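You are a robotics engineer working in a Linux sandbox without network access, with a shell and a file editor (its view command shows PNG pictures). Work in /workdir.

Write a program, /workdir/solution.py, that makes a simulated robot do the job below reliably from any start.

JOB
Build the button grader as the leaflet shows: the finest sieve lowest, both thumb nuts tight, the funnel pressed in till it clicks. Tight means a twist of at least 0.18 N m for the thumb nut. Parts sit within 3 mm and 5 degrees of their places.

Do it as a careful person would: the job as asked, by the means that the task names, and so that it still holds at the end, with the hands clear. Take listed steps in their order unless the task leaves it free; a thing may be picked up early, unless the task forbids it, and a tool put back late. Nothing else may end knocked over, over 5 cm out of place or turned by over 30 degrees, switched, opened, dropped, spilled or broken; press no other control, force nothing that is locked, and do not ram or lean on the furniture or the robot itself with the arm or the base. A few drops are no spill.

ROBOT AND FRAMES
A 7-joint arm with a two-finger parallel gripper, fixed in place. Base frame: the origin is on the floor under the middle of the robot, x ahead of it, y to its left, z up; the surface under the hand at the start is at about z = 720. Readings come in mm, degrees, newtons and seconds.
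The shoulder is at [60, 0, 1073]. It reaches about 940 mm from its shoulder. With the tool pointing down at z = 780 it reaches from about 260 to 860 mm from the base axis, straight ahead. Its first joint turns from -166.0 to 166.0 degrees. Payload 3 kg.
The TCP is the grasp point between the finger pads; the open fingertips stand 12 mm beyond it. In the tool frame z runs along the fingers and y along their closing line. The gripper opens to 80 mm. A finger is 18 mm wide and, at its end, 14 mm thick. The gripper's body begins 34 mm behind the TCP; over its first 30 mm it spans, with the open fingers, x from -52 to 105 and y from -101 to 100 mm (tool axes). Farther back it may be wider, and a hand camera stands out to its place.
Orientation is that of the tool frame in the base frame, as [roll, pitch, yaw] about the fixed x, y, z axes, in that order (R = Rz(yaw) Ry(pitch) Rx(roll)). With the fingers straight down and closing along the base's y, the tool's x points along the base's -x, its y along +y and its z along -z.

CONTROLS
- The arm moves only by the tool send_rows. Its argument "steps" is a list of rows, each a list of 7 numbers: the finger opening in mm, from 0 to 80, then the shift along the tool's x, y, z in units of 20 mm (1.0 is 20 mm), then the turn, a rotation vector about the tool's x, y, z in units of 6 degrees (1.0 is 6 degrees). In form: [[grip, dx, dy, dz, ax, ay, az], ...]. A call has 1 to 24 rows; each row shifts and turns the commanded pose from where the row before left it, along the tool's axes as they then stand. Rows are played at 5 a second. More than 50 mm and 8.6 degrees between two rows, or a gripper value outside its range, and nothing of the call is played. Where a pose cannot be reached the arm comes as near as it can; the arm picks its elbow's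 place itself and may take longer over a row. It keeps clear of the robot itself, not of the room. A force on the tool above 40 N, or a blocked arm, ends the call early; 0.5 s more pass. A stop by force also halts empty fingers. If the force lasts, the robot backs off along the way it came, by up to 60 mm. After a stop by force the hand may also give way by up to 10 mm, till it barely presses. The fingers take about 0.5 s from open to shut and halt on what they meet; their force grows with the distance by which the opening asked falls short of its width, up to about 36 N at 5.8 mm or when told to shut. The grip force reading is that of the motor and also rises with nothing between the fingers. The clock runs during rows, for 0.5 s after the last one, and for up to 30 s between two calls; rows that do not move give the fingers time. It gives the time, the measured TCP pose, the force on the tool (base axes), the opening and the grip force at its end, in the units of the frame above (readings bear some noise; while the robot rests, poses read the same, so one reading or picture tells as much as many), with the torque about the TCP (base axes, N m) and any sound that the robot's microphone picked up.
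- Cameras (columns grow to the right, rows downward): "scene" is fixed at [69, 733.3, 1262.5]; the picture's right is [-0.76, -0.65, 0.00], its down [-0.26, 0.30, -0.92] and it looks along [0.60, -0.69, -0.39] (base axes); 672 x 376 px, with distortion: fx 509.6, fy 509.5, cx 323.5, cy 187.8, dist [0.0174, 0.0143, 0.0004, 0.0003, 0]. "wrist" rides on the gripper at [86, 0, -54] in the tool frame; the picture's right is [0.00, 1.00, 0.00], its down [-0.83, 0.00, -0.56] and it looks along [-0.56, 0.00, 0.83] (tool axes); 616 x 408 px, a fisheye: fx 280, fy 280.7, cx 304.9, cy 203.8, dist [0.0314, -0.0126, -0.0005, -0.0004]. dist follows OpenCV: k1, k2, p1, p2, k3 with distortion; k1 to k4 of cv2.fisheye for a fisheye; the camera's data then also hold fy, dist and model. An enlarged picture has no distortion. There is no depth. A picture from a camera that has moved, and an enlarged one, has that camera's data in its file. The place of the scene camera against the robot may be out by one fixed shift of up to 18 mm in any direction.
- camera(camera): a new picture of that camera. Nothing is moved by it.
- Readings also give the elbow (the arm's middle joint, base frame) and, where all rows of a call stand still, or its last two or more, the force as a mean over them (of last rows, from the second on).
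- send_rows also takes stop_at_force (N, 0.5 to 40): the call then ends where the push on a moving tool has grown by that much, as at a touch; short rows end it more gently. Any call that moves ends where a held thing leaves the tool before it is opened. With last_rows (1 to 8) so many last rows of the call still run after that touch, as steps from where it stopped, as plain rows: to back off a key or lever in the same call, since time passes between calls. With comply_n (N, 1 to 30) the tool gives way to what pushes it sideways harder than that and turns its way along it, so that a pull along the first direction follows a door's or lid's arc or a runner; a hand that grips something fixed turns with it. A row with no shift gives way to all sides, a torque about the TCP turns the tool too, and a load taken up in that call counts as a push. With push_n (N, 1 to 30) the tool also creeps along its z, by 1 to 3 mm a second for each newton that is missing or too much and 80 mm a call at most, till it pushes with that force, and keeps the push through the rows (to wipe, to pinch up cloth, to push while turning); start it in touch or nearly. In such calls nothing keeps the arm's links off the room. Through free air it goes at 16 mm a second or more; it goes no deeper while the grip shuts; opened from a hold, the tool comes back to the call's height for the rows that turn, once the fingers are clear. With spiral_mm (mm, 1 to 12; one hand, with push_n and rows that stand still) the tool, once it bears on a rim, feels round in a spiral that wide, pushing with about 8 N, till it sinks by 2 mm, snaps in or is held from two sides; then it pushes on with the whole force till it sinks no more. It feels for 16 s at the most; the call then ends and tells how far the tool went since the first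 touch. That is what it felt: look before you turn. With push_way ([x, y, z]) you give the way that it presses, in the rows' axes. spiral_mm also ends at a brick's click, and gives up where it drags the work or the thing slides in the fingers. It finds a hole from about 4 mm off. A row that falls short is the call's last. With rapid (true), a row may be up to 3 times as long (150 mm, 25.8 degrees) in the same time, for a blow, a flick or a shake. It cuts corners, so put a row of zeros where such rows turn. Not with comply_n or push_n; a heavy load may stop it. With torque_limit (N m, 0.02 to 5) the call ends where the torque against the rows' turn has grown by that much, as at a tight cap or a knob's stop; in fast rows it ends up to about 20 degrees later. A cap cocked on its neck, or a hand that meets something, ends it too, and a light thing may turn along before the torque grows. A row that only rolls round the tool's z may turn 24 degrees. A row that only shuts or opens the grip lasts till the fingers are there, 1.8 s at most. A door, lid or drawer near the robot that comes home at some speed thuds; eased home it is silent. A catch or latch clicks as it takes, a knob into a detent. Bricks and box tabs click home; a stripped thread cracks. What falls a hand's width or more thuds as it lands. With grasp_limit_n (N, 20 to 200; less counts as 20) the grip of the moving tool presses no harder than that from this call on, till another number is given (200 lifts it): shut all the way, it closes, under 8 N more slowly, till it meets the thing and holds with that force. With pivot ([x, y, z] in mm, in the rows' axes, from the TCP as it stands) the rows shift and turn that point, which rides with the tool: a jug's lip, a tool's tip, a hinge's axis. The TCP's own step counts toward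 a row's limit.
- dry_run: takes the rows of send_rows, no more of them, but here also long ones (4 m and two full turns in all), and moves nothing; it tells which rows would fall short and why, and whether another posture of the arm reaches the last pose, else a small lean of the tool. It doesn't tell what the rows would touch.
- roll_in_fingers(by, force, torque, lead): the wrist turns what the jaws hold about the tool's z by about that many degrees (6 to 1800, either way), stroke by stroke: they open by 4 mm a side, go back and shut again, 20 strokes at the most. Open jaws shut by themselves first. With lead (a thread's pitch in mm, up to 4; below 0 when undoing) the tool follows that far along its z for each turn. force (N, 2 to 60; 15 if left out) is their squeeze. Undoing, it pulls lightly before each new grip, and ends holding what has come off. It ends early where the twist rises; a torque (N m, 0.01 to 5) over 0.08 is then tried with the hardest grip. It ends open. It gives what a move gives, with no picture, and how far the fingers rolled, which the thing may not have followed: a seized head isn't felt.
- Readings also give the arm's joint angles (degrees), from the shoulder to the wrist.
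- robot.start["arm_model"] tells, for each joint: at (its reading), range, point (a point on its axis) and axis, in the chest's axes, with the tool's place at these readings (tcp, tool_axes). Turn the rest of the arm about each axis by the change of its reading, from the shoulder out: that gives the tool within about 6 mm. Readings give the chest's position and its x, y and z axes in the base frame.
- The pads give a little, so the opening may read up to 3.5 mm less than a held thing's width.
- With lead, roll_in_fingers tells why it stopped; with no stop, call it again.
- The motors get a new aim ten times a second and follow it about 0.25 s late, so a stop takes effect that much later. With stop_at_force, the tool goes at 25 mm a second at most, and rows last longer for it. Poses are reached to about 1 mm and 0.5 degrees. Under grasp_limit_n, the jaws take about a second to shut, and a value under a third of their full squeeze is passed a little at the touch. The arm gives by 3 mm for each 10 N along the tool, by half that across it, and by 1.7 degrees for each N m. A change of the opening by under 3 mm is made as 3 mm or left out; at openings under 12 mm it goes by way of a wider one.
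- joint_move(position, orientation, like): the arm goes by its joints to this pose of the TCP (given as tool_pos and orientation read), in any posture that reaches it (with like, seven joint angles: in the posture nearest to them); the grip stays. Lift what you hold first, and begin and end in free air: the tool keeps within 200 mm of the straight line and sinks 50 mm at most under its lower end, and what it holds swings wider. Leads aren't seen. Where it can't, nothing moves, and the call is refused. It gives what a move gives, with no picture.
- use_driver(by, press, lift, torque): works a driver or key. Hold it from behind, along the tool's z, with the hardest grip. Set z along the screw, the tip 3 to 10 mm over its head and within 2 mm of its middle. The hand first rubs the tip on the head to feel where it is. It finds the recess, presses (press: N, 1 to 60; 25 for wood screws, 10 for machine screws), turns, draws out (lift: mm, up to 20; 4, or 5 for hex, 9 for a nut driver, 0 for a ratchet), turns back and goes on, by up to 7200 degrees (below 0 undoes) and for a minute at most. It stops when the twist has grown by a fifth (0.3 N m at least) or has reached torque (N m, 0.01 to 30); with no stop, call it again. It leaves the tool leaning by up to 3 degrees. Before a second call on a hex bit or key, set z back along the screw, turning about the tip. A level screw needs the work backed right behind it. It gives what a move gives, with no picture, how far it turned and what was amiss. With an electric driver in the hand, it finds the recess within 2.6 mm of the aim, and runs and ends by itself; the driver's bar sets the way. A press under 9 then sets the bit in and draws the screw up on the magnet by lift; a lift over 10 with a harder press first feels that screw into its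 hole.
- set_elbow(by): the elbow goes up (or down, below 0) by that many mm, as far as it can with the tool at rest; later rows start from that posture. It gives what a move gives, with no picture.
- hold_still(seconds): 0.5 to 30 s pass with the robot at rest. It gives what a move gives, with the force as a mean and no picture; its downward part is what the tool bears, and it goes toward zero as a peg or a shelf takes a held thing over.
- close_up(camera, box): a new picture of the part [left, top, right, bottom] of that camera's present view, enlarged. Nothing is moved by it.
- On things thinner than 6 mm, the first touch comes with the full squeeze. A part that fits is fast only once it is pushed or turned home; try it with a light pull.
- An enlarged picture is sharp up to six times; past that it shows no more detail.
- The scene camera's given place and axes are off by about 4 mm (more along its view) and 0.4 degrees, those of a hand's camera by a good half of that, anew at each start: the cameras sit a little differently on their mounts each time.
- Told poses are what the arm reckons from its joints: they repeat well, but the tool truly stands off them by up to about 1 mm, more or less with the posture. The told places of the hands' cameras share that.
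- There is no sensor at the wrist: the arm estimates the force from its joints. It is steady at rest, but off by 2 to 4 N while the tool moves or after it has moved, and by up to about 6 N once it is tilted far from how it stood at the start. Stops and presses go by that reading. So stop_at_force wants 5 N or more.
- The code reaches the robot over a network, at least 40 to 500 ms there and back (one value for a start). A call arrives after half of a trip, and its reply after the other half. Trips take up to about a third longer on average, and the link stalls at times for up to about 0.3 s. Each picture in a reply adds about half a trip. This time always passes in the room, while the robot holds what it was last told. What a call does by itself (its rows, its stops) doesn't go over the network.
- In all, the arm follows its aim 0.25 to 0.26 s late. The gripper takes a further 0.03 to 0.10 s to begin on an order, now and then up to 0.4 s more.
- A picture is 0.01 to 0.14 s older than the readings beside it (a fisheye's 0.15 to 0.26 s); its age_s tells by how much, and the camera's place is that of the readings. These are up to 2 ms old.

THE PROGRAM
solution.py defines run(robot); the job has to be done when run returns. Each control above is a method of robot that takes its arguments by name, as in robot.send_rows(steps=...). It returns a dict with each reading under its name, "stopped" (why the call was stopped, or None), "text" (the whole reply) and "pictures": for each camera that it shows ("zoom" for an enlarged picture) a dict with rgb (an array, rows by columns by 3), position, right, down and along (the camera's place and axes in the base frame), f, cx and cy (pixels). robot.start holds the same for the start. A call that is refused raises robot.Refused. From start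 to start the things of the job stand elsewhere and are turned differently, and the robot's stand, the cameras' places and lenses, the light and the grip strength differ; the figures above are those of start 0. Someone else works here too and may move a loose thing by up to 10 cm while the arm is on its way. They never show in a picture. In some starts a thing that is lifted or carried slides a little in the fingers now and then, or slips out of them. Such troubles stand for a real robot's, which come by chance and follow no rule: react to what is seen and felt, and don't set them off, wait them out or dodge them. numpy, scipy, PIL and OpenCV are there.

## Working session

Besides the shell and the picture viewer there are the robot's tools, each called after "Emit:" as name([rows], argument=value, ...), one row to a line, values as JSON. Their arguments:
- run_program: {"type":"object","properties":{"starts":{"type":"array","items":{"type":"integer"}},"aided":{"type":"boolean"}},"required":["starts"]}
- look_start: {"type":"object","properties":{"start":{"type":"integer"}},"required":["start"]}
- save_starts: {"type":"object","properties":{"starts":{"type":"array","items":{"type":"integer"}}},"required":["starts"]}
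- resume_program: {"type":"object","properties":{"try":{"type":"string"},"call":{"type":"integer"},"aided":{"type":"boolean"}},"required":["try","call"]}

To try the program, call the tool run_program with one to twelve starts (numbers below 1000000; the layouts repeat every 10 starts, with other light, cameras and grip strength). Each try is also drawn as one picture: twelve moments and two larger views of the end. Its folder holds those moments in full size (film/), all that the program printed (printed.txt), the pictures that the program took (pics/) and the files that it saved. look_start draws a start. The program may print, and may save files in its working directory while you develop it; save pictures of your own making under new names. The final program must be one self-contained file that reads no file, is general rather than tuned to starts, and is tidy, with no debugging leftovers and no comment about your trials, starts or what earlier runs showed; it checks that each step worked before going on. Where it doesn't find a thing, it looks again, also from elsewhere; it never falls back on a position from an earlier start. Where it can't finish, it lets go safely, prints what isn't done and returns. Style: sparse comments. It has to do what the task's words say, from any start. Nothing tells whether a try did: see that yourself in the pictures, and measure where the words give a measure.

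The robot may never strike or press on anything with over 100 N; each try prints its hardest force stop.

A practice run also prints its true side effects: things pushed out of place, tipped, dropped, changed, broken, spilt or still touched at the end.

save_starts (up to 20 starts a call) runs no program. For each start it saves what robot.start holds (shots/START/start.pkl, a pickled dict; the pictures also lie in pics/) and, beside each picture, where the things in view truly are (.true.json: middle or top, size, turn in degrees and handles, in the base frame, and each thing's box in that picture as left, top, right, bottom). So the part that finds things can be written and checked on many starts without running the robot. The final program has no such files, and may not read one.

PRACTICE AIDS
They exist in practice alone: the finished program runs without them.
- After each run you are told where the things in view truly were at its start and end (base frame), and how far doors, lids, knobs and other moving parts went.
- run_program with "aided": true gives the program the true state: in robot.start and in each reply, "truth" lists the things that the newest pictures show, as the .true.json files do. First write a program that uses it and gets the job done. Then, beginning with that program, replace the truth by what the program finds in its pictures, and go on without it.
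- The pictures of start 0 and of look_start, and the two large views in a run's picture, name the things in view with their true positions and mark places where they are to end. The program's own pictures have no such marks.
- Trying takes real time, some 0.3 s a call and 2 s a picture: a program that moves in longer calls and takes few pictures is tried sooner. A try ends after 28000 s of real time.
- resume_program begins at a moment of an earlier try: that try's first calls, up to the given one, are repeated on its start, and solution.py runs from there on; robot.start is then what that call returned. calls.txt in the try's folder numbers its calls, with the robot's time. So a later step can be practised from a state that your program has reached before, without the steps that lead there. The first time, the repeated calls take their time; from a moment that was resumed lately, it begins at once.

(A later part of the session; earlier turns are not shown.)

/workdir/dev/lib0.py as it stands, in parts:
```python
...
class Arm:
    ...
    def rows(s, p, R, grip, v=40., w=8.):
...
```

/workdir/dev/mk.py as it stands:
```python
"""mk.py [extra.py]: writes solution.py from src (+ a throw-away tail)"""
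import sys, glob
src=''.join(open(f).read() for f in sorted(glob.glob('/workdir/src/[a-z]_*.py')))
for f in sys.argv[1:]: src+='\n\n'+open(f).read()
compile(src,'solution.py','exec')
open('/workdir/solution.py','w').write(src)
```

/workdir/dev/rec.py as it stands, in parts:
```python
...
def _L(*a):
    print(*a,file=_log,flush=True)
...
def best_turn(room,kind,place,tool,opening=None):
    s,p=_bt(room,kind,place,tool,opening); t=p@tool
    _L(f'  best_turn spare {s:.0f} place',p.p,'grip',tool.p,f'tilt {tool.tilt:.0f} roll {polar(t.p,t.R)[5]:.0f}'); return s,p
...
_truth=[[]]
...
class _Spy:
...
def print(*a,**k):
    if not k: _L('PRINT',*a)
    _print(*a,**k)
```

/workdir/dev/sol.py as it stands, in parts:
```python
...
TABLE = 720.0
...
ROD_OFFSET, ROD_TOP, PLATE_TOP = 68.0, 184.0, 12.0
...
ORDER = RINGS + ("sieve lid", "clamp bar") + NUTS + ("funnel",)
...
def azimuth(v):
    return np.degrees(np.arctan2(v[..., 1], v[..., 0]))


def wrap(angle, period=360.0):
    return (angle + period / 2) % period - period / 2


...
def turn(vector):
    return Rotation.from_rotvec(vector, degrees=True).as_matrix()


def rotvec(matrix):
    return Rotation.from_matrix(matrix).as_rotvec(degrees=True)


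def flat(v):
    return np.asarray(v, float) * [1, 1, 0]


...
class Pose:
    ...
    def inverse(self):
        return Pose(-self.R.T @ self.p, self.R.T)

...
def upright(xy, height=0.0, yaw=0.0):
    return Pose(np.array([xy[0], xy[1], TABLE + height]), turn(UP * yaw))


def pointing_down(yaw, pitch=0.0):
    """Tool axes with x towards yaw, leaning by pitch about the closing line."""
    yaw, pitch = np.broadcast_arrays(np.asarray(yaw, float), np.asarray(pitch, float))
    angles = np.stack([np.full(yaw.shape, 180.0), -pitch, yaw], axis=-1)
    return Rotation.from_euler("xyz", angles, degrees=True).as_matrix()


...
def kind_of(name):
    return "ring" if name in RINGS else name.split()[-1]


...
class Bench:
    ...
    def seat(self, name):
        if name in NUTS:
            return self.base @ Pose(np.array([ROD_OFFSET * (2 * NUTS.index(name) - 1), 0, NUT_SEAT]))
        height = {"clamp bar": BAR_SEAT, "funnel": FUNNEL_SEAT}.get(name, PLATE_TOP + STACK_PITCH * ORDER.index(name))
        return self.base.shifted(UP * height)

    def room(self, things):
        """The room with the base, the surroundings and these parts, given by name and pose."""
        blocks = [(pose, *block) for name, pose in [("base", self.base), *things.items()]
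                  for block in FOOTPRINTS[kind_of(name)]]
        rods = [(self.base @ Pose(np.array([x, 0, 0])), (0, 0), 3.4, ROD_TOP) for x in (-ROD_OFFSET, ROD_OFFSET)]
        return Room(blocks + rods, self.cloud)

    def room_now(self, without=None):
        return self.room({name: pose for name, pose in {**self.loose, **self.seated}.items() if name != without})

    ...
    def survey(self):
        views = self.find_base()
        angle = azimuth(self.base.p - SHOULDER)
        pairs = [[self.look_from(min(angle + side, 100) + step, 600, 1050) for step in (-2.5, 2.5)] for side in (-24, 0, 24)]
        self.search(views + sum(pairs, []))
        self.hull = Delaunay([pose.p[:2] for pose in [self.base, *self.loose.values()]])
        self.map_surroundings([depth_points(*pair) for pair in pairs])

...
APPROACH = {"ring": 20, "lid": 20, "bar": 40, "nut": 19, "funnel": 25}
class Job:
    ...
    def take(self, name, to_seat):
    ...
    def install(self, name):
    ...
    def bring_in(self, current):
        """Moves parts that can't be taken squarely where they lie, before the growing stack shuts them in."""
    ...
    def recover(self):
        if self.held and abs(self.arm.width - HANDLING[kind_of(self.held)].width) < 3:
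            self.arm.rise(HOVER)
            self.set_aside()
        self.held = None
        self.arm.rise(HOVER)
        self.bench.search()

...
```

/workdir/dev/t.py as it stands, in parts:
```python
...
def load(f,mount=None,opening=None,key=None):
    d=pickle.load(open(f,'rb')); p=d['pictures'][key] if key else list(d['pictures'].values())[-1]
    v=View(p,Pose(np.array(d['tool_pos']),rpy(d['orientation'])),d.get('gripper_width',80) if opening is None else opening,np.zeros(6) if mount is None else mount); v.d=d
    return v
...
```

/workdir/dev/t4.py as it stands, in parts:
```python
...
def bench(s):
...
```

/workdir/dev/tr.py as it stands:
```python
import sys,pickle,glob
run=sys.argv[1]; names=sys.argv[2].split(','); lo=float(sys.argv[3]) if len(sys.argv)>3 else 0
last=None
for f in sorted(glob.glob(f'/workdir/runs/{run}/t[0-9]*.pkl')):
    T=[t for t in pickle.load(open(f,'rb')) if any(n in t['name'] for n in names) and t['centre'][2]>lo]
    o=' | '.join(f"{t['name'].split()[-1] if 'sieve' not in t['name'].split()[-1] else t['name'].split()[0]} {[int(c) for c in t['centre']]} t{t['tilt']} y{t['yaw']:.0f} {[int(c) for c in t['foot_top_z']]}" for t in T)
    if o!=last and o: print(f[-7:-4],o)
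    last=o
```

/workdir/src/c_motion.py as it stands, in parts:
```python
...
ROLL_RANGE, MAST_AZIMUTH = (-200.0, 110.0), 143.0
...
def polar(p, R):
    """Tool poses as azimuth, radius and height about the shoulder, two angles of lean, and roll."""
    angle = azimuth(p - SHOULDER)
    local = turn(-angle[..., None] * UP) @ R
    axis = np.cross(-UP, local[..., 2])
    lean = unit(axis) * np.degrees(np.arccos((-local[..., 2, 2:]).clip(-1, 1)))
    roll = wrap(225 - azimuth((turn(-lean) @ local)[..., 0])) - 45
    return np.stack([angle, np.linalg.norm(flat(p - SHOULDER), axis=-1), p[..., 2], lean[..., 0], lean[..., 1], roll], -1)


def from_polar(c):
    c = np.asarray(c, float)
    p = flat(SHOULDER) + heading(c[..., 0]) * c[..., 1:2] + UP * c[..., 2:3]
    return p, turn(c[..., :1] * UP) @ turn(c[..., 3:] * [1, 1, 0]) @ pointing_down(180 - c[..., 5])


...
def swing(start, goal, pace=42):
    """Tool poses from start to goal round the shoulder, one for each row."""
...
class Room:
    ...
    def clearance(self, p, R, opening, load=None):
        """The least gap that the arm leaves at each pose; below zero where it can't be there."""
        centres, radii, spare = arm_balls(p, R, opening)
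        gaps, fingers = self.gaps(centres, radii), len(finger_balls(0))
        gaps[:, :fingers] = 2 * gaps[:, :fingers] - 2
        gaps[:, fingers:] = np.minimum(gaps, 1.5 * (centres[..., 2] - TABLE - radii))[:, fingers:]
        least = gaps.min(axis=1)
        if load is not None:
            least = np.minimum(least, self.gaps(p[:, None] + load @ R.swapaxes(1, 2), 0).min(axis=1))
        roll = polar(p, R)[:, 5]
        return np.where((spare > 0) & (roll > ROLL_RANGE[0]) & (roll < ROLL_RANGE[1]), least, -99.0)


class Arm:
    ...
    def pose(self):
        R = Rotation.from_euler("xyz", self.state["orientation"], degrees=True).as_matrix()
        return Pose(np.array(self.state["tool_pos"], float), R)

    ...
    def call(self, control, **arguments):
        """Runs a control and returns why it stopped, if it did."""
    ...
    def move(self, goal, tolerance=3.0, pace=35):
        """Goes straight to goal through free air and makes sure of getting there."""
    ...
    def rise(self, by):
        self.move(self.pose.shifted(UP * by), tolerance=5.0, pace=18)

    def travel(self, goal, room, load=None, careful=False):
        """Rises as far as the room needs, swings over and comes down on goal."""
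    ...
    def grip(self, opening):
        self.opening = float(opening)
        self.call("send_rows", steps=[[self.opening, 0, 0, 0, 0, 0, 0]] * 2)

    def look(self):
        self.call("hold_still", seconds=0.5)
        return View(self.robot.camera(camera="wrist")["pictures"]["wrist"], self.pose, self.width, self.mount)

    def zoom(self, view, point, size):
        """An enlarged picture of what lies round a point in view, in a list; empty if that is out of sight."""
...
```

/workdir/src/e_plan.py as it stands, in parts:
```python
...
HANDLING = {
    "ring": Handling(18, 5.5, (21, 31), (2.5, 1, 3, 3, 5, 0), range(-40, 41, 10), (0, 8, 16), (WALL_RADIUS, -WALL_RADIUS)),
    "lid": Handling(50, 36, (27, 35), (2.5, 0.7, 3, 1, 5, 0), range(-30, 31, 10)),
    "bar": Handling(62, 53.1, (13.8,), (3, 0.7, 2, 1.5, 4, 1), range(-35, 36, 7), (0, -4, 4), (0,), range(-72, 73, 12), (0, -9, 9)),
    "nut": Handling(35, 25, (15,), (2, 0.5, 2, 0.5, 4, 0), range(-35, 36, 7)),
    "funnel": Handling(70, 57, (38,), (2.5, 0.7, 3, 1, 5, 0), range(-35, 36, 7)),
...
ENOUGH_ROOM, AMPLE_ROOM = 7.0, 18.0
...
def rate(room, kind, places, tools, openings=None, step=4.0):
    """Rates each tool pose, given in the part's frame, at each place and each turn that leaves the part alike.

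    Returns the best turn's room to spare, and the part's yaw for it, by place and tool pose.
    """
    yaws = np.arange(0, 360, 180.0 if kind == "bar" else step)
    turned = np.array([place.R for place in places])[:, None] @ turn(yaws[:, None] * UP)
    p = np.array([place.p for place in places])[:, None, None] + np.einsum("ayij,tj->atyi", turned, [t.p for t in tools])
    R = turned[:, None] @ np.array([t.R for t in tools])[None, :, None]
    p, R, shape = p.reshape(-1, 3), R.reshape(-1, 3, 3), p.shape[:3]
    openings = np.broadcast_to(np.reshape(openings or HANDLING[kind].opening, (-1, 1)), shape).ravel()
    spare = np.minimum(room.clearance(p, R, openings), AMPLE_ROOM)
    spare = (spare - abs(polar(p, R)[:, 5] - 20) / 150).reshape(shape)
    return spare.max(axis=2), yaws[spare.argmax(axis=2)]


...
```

View /workdir/pics/m.png

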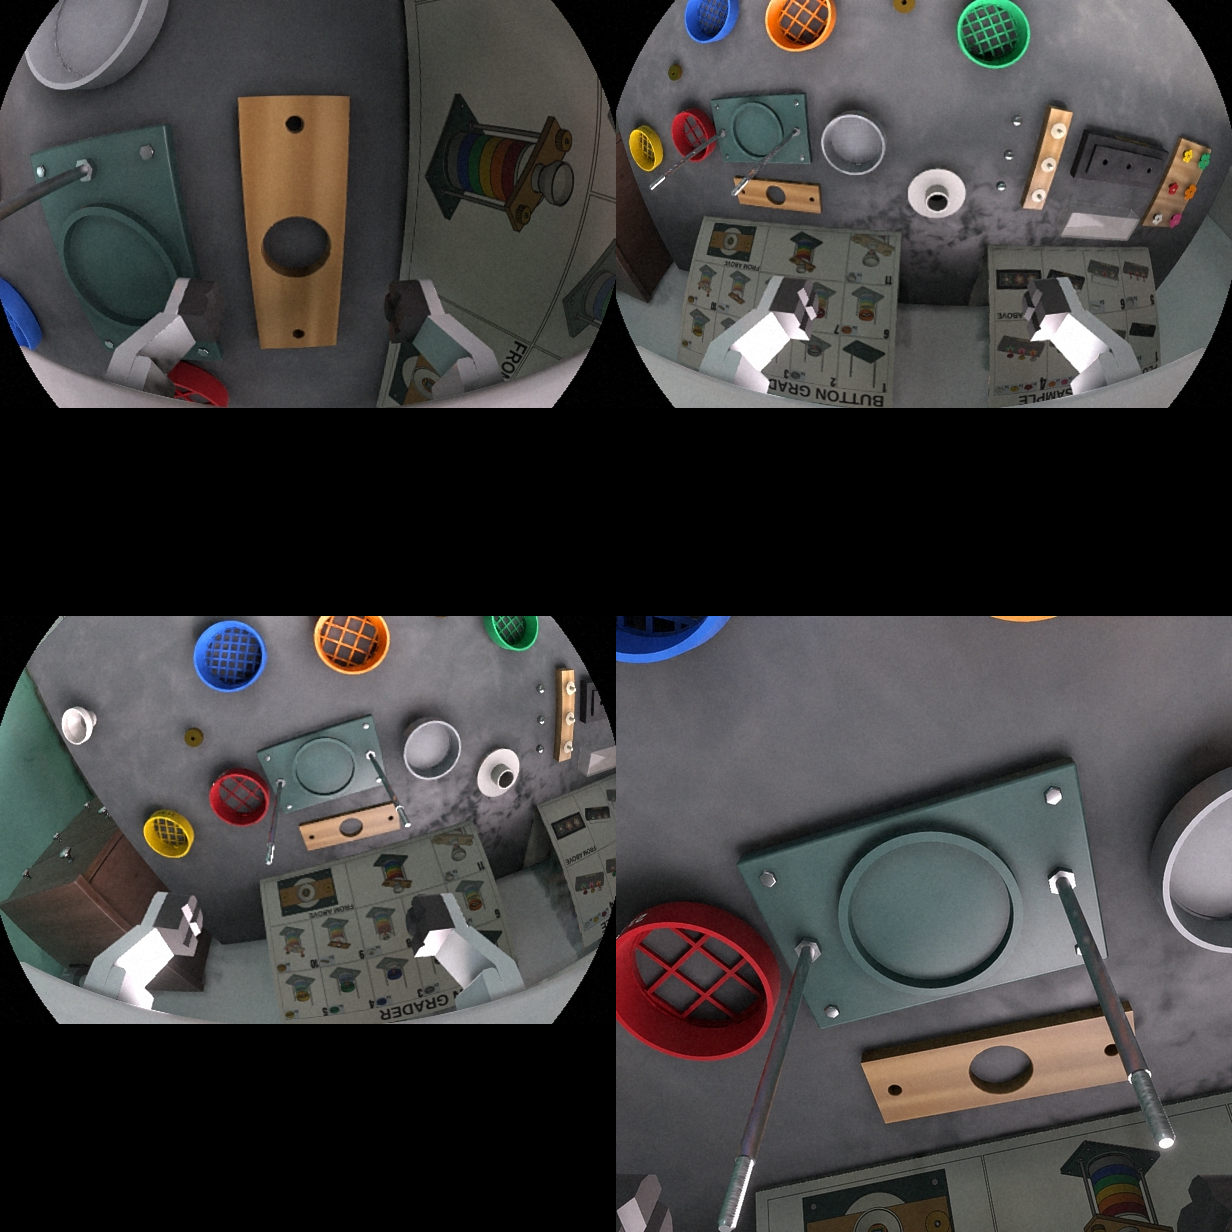

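```bash
cd /workdir; python dev/tr.py 024_start35 bar,leaflet 0 | cut -c1-250 | head -12; grep -n "best_turn\|^take\|^set_aside" runs/024_start25/log.txt | head -12
```

```text
000 bar [737, 412, 725] t0 y-48 [720, 730]
002 bar [737, 412, 725] t0 y-48 [720, 730] | leaflet [844, 534, 853] t0 y-44 [720, 985]
008 bar [737, 412, 725] t0 y-48 [720, 730]
010 bar [737, 412, 725] t0 y-48 [720, 730] | leaflet [844, 534, 853] t0 y-44 [720, 985]
012 bar [737, 412, 725] t0 y-48 [720, 730]
014 bar [737, 412, 725] t0 y-48 [720, 730] | leaflet [844, 534, 853] t0 y-44 [720, 985]
016 bar [688, 442, 725] t0 y-48 [720, 730]
017 bar [688, 442, 725] t0 y-48 [720, 730] | leaflet [844, 534, 853] t0 y-44 [720, 985]
018 bar [688, 442, 725] t0 y-48 [720, 730]
023 bar [688, 442, 725] t0 y-48 [720, 730] | leaflet [844, 534, 853] t0 y-44 [720, 985]
027 bar [688, 442, 725] t0 y-48 [720, 730]
029 bar [688, 442, 725] t0 y-48 [720, 730] | leaflet [844, 534, 853] t0 y-44 [720, 985]
24:take catch pan {'to_seat': True}
25:  best_turn spare 18 place [561.1 440.9 720. ] grip [ 0.  43.4 21. ] tilt 0 roll 66
46:take clamp bar {'to_seat': False}
47:  best_turn spare 7 place [737.3 409.7 720. ] grip [-1.7 -0.  18.4] tilt 15 roll 79
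61:set_aside 
62:  best_turn spare 17 place [467.6 438.7 720. ] grip [-1.7 -0.  15.6] tilt 14 roll 107
75:take catch pan {'to_seat': True}
76:  best_turn spare 18 place [599.8 485.9 720. ] grip [ 0.  43.4 21. ] tilt 0 roll 62
90:  best_turn spare 16 place [661.7 320.3 732. ] grip [ 0.  43.4 21. ] tilt 0 roll 64
107:take blue sieve {'to_seat': True}
108:  best_turn spare 18 place [569.8 139.7 720. ] grip [ 0.  43.4 21. ] tilt 0 roll 21
122:  best_turn spare 18 place [661.7 320.3 754. ] grip [ 0.  43.4 21. ] tilt 0 roll 66
```

```bash
cd /workdir; for f in runs/02[1-4]_start*/log.txt; do grep -n "held thing left" $f | cut -d: -f1 | while read n; do echo "== $f"; sed -n "$((n-5)),$((n+1))p" $f | cut -c1-130 | grep -v "truth\|best_turn"; done; done | head -150
```

```text
== runs/022_start10/log.txt
    344.0 send_rows 2 {} [699.1, 391.2, 746.2] [179.9, -0.1, -170.0] F [1.0, -1.3, 0.2] w 36.8 29.0 
    345.4 send_rows 4 {} [698.3, 391.3, 806.0] [179.9, -0.1, -170.0] F [-0.5, -1.5, -1.4] w 36.8 28.9 
lower_onto_seat 
    347.5 send_rows 7 {} [697.4, 392.0, 966.4] [179.9, -0.1, -170.0] F [0.8, -0.9, -1.3] w 36.8 29.4 
    349.2 send_rows 10 {} [712.8, 251.0, 966.1] [-179.8, 0.2, -179.5] F [-0.1, -0.8, -0.2] w 0.0 20.7 ['heard: thud', 'stopped in 
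PRINT sieve lid: it slipped out of the fingers
== runs/022_start15/log.txt
 -> feel 0.5
    102.4 send_rows 2 {} [730.9, 419.7, 739.0] [175.8, -14.0, 133.3] F [-0.5, 0.2, 2.5] w 53.1 41.0 
    103.9 send_rows 4 {} [731.4, 418.8, 797.9] [175.9, -14.0, 133.3] F [-0.9, 1.2, -0.2] w 53.1 40.9 
set_aside 
    105.9 send_rows 5 {} [732.0, 419.5, 882.1] [175.8, -14.1, 133.6] F [-1.2, -0.4, -0.2] w 0.0 31.4 ['stopped in row 4: the held 
PRINT catch pan: it slipped out of the fingers
== runs/022_start15/log.txt
 -> feel -0.6
    1065.2 send_rows 2 {} [495.3, 391.3, 734.4] [179.8, 0.0, -159.9] F [-0.4, -0.6, 1.5] w 25.1 41.1 
    1066.7 send_rows 4 {} [495.4, 391.1, 794.2] [179.8, -0.1, -159.9] F [-0.5, 0.2, -0.5] w 25.1 40.9 
lower_onto_seat 
    1068.3 send_rows 7 {} [495.1, 391.9, 925.2] [-179.9, 0.0, -159.9] F [-1.0, -1.1, 0.0] w 0.0 31.0 ['heard: thud', 'stopped in r
PRINT second thumb nut: it slipped out of the fingers
== runs/022_start15/log.txt
    1099.5 send_rows 1 {} [495.0, 392.0, 763.3] [179.9, -0.2, -159.8] F [-0.6, 0.0, 1.2] w 35.0 0.0 
feel 
    1101.2 send_rows 4 {'stop_at_force': 7} [496.2, 391.9, 734.8] [180.0, -0.2, -159.8] F [0.1, 1.0, 1.8] w 35.0 0.0 
 -> feel -0.2
    1102.5 send_rows 2 {} [496.1, 391.9, 734.8] [180.0, -0.2, -160.3] F [0.0, 0.2, 2.5] w 25.1 41.0 
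    1103.9 send_rows 4 {} [494.7, 391.8, 794.1] [180.0, -0.2, -160.3] F [-0.2, -1.3, -1.5] w 0.0 31.7 ['stopped in row 4: the held
PRINT second thumb nut: it slipped out of the fingers
== runs/022_start28/log.txt
    312.9 send_rows 1 {} [-8.8, 741.5, 774.4] [179.9, -0.2, -105.2] F [0.3, 0.8, 1.4] w 50.5 0.1 
feel 
    314.7 send_rows 4 {'stop_at_force': 7} [-8.9, 741.6, 747.3] [179.9, 0.3, -104.7] F [0.0, -0.5, 0.0] w 50.5 0.0 
 -> feel 0.3
    316.5 send_rows 2 {} [-9.3, 742.2, 748.0] [-179.7, 0.4, -104.7] F [-0.2, 0.5, 1.1] w 36.2 27.4 
    317.9 send_rows 4 {} [-8.4, 741.9, 807.1] [-179.8, 0.2, -104.7] F [-0.4, -0.2, 0.2] w 0.0 19.4 ['stopped in row 4: the held th
PRINT sieve lid: it slipped out of the fingers
== runs/024_start22/log.txt
 -> feel -0.7
    296.6 send_rows 2 {} [437.2, 333.7, 742.0] [179.5, 0.1, -158.0] F [-0.5, 1.0, 4.1] w 5.5 45.2 
    298.0 send_rows 4 {} [436.9, 333.3, 800.3] [180.0, 0.0, -158.0] F [0.7, 0.8, -1.8] w 5.5 44.9 
lower_onto_seat 
    300.2 send_rows 7 {} [436.5, 332.9, 961.0] [179.9, 0.1, -158.0] F [-1.2, 0.2, 0.8] w 0.0 32.2 ['heard: thud', 'stopped in row 
PRINT green sieve: it slipped out of the fingers
== runs/024_start22/log.txt
 -> feel 0.1
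    607.3 send_rows 2 {} [604.2, 475.1, 734.9] [180.0, 0.0, -158.2] F [-1.3, 1.4, -0.8] w 25.2 45.2 
    608.7 send_rows 4 {} [604.4, 474.9, 795.3] [180.0, 0.0, -158.2] F [-1.7, -0.1, -0.3] w 25.2 45.7 
lower_onto_seat 
    610.7 send_rows 7 {} [604.7, 475.7, 955.2] [180.0, 0.1, -158.2] F [-0.6, 1.1, 0.3] w 0.0 31.3 ['heard: thud', 'stopped in row 
PRINT first thumb nut: it slipped out of the fingers
== runs/024_start26/log.txt
 -> feel 0.2
    361.5 send_rows 2 {} [427.4, 718.6, 748.2] [179.9, 9.7, -138.1] F [0.5, -0.3, 0.9] w 35.7 30.2 
    362.9 send_rows 4 {} [427.6, 718.7, 807.1] [-180.0, 9.6, -138.1] F [0.9, -0.5, 1.2] w 35.7 30.3 
lower_onto_seat 
    364.9 send_rows 7 {} [426.6, 717.4, 966.6] [179.9, 10.0, -138.1] F [0.4, -1.3, 2.6] w 0.0 22.2 ['heard: thud', 'stopped in row
PRINT sieve lid: it slipped out of the fingers
== runs/024_start26/log.txt
 -> feel -0.6
    501.2 send_rows 2 {} [690.1, 464.8, 739.4] [175.6, -28.0, 134.9] F [0.4, -0.7, 1.5] w 53.4 29.9 
    502.6 send_rows 4 {} [690.3, 464.0, 798.3] [175.4, -27.9, 134.9] F [-0.4, 0.0, 0.7] w 54.3 0.0 
set_aside 
    503.8 send_rows 7 {} [690.1, 464.4, 801.5] [175.2, -28.0, 134.9] F [-0.8, -1.0, 0.3] w 0.0 23.0 ['stopped in row 1: the held t
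PRINT clamp bar: it slipped out of the fingers
== runs/024_start26/log.txt
    837.6 send_rows 4 {} [392.3, 350.2, 762.9] [179.8, 0.1, -153.8] F [1.9, 0.1, 1.4] w 35.4 0.1 
feel 
    839.4 send_rows 4 {'stop_at_force': 7} [392.6, 350.6, 734.6] [179.8, 0.1, -154.3] F [0.9, -1.5, 0.9] w 35.4 0.0 
 -> feel -0.4
    840.6 send_rows 2 {} [392.7, 350.7, 734.6] [-179.8, -0.2, -154.3] F [0.5, -1.3, 0.1] w 25.5 29.6 
    842.2 send_rows 4 {} [392.3, 350.5, 795.0] [-179.8, -0.2, -154.3] F [1.6, -0.2, 1.3] w 0.0 21.2 ['stopped in row 4: the held t
PRINT second thumb nut: it slipped out of the fingers
== runs/024_start34/log.txt
    269.8 send_rows 4 {} [499.4, 729.8, 813.4] [161.8, 28.7, -112.9] F [-0.8, 1.2, -0.6] w 3.6 36.1 
set_aside 
    274.1 send_rows 7 {} [499.7, 730.3, 954.5] [161.8, 28.7, -112.9] F [-0.6, 1.5, -2.8] w 3.6 36.1 
    280.0 send_rows 24 {} [265.8, 672.9, 954.3] [-177.2, 14.6, -176.8] F [0.2, 1.0, -0.4] w 2.8 36.2 
    281.7 send_rows 10 {} [226.8, 653.3, 954.1] [-176.3, 21.2, 170.6] F [0.6, 0.9, 0.4] w 0.0 27.7 ['heard: thud', 'stopped in row
PRINT blue sieve: it slipped out of the fingers
== runs/024_start34/log.txt
 -> feel 0.7
    583.2 send_rows 2 {} [97.3, 763.9, 747.9] [-179.7, -0.1, -111.8] F [-1.1, -1.8, 4.0] w 36.0 36.0 
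    585.0 send_rows 4 {} [97.8, 764.3, 807.1] [-179.8, -0.1, -111.8] F [-0.9, 0.0, -0.7] w 36.0 36.3 
lower_onto_seat 
    587.4 send_rows 7 {} [98.0, 763.8, 936.7] [179.9, -0.2, -111.8] F [-0.3, 1.5, -0.7] w 0.0 27.8 ['stopped in row 6: the held th
PRINT sieve lid: it slipped out of the fingers
== runs/024_start34/log.txt
 -> feel -0.2
    647.7 send_rows 2 {} [98.0, 763.8, 746.7] [-180.0, -0.2, -113.9] F [-2.3, 0.4, 2.6] w 36.0 35.8 
    649.5 send_rows 4 {} [98.4, 762.8, 805.7] [-180.0, -0.2, -113.9] F [-1.8, 0.9, -2.0] w 36.0 35.4 
lower_onto_seat 
    651.7 send_rows 7 {} [98.4, 762.6, 928.6] [-180.0, 0.0, -113.9] F [-0.7, 0.3, -1.5] w 0.0 27.9 ['heard: thud', 'stopped in row
PRINT sieve lid: it slipped out of the fingers
```

```bash
cd /workdir; cp -r src src_v024; python - <<'E'
import pickle,glob
f=sorted(glob.glob('/workdir/shots/*/start.pkl'))[0]
d=pickle.load(open(f,'rb'))
for j in d['arm_model']['joints'] if isinstance(d['arm_model'],dict) and 'joints' in d['arm_model'] else [d['arm_model']]: print(j)
E
grep -n "roll_in" runs/024_start21/calls.txt | head -3; ls dev; cat dev/x_nut.py; python - <<'E'
import pickle
print(pickle.load(open('/workdir/runs/024_start35/t014.pkl','rb'))[8])
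E
```

```text
{'at': [-14.25, -23.82, -18.56, 131.59, -7.63, 71.34, -28.61], 'range': [[-164.0, 164.0], [-99.0, 99.0], [-164.0, 164.0], [6.0, 174.0], [-164.0, 164.0], [-33.0, 179.0], [-209.0, 119.0]], 'point': [[60.0, 0.0, 0.0], [60.0, 0.0, 0.0], [-63.7, 31.4, 289.1], [-0.8, -11.6, 320.7], [335.5, -209.3, 274.9], [335.5, -209.3, 274.9], [412.6, -251.5, 167.8]], 'axis': [[0.0, 0.0, 1.0], [0.2462, 0.9692, 0.0], [-0.3914, 0.0994, 0.9148], [0.5155, 0.8472, 0.1285], [0.8299, -0.4564, -0.3209], [0.4826, 0.8758, 0.0027], [0.0005, 0.0029, -1.0]], 'slides': [False, False, False, False, False, False, False], 'tcp': [412.7, -251.2, 67.8], 'tool_axes': [[-1.0, 0.0043, -0.0005], [0.0043, 1.0, 0.0029], [0.0005, 0.0029, -1.0]]}
327:327 544.6 s roll_in_fingers
329:329 604.6 s roll_in_fingers
378:378 723.1 s roll_in_fingers
b0.pkl
b1.pkl
b2.pkl
b3.pkl
b4.pkl
b5.pkl
b6.pkl
b9.pkl
ba.py
ba2.py
body0.py
cal0.pkl
cal1.pkl
cal2.pkl
cal3.pkl
cal4.pkl
cal5.pkl
cal6.pkl
cal9.pkl
cam0.py
fit0.py
kin.py
lib0.py
mk.py
mont.py
rec.py
res.py
sol.py
t.py
t1.py
t2.py
t3.py
t4.py
t5.py
t6.py
t7.py
t8.py
t9.py
tr.py
x0.npy
x_nut.py
x_survey.py
x_t.py
def run(robot):
    job=restore(robot); arm,bench=job.arm,job.bench; arm.opening=0
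    del bench.loose[NUTS[0]]
    def centre(name,h=17):
        rod=bench.seat(name); arm.opening=arm.width
        arm.move(Pose(rod.p+UP*h, pointing_down(arm.pose.yaw)), tolerance=0.9)
    def roll(by,tq):
        arm.call("roll_in_fingers", by=by, force=20, torque=tq, lead=1.0); arm.opening=arm.width
        print(by,tq,arm.state['fingers rolled'],(arm.state['stopped'] or '')[:30],TR(job))
    def goto(name):
        arm.opening=40; arm.rise(50); bench.travel(Pose(bench.seat(name).p+UP*60,pointing_down(170))); centre(name)
    roll(900,.26); centre(NUTS[0],19); roll(810,.26); arm.rise(60); bench.seated[NUTS[0]]=bench.seat(NUTS[0])
    job.take(NUTS[1],True); job.lower_onto_seat(); job.held=None
    roll(900,.26); centre(NUTS[1],19); roll(810,.26)
    for k in range(3):
        for n in (NUTS[1],NUTS[0]):
            goto(n); print(n)
            for j in range(3):
                roll(60,.15)
                if arm.state['stopped']: break
    for tq in (.2,.26,.35):
        for n in (NUTS[1],NUTS[0]):
            goto(n); print(n); roll(180,tq)
{'name': 'thumb nut', 'centre': [384.0, 350.0, 727.0], 'size': [27.0, 26.0, 14.0], 'yaw': -128.0, 'tilt': 0, 'foot_top_z': [720.0, 734.0]}
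```

```bash
cd /workdir; python - <<'E'
import re
p='src/c_motion.py'; s=open(p).read()
s=s.replace("roll = wrap(225 - azimuth((turn(-lean) @ local)[..., 0])) - 45","roll = wrap(210 - azimuth((turn(-lean) @ local)[..., 0])) - 30")
s=s.replace("""        roll = polar(p, R)[:, 5]
        return np.where((spare > 0) & (roll > ROLL_RANGE[0]) & (roll < ROLL_RANGE[1]), least, -99.0)
""","""        return np.where(spare > 0, least, -99.0)
""")
open(p,'w').write(s)
p='src/e_plan.py'; s=open(p).read()
s=s.replace("""    spare = np.minimum(room.clearance(p, R, openings), AMPLE_ROOM)
    spare = (spare - abs(polar(p, R)[:, 5] - 20) / 150).reshape(shape)
""","""    spare, roll = np.minimum(room.clearance(p, R, openings), AMPLE_ROOM), polar(p, R)[:, 5]
    spare = np.where((roll > ROLL_RANGE[0]) & (roll < ROLL_RANGE[1]), spare - abs(roll - 20) / 150, -99).reshape(shape)
""")
open(p,'w').write(s)
E
cat > dev/x_drop.py <<'E'
def run(robot):
    job=Job(_Spy(robot)); arm,bench=job.arm,job.bench
    seed=int(abs(robot.start['pictures']['wrist']['rgb'].astype(int).sum()))
    rng=np.random.default_rng(seed)
    bench.survey()
    k=int(rng.choice([1,3,4,5,6,7,7,8,8]))
    def truth(name):
        return [t for t in _truth[0] if name.split()[-1]=='nut' and 'nut' in t['name'] or t['name']==name]
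    for name in ORDER[:k]:
        for a in range(3):
            try: job.bring_in(name); job.install(name); break
            except Failed as e: print(name,e); job.recover()
    n=0
    for name in ORDER[k:]:
        for again in range(3 if name=='funnel' else 2):
            try:
                if name not in bench.loose: break
                job.bring_in(name); job.take(name,True)
                kind=kind_of(name); place=best_turn(bench.room(bench.loose),kind,bench.seat(name),job.holding)[1]
                goal=place@job.holding; z=max(goal.p[2]+APPROACH[kind]+15,TABLE+ROD_TOP+25+job.holding.p[2]+10)
                arm.move(Pose(np.r_[arm.pose.p[:2],z],arm.pose.R),tolerance=8)
                p,R=swing(arm.pose,Pose(np.r_[goal.p[:2],z],goal.R),28)
                cut=int(rng.integers(2,len(p)-1)); rows=[]; here=arm.pose
                for i in range(min(cut+3,len(p),24)):
                    st=here.inverse()@Pose(p[i],R[i]); here=Pose(p[i],R[i])
                    rows.append([0 if i<cut else min(80,HANDLING[kind].opening+10),*(st.p/20).tolist(),*(rotvec(st.R)/6).tolist()])
                try: arm.call('send_rows',steps=rows)
                except Failed as e: print('row',e)
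                job.held=None; arm.grip(80); lost=(arm.pose@job.holding.inverse()).p
                views=[]; angle,radius=polar(lost,pointing_down(0))[:2]
                for roll in (0,90,-90):
                    p,R=from_polar([angle,min(radius-20,740),1000,0,0,roll]); arm.travel(Pose(p+50*R[:,0],R),bench.room_now())
                    v=arm.look(); views+=[v,*arm.zoom(v,np.r_[lost[:2],TABLE+40],300)]
                T=truth(name); P=lambda p:(p.p,p.R)
                _pk.dump(dict(name=name,lost=lost,views=[v.tag for v in views],truth=_truth[0],base=P(bench.base),loose={a:P(p) for a,p in bench.loose.items()},seated={a:P(p) for a,p in bench.seated.items()},hull=bench.hull.points,cloud=None if bench.cloud is None else bench.cloud.data.astype(np.float32),clock=arm.state['clock'],mount=arm.mount,opening=arm.opening),open(f'snap_drop{n}.pkl','wb'))
                t=min(T,key=lambda t:np.linalg.norm(flat(t['centre']-lost))) if T else None
                _L('DROP',n,name,'k',k,'from',lost.round(),'base dist',round(np.linalg.norm(flat(lost-bench.base.p))),t and (t['centre'],'tilt',t['tilt'],t['foot_top_z'],'ran',round(np.linalg.norm(flat(t['centre']-lost))))); n+=1
                if t and t['tilt']<2 and t['foot_top_z'][0]<721.5: bench.loose[name]=upright(t['centre'],0,t['yaw'])
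            except Failed as e:
                _L('FAIL',name,e); job.held=None; arm.grip(60); arm.rise(100); bench.loose.pop(name,None)
E
python dev/mk.py dev/rec.py dev/x_drop.py
```

```text
(no output)
```

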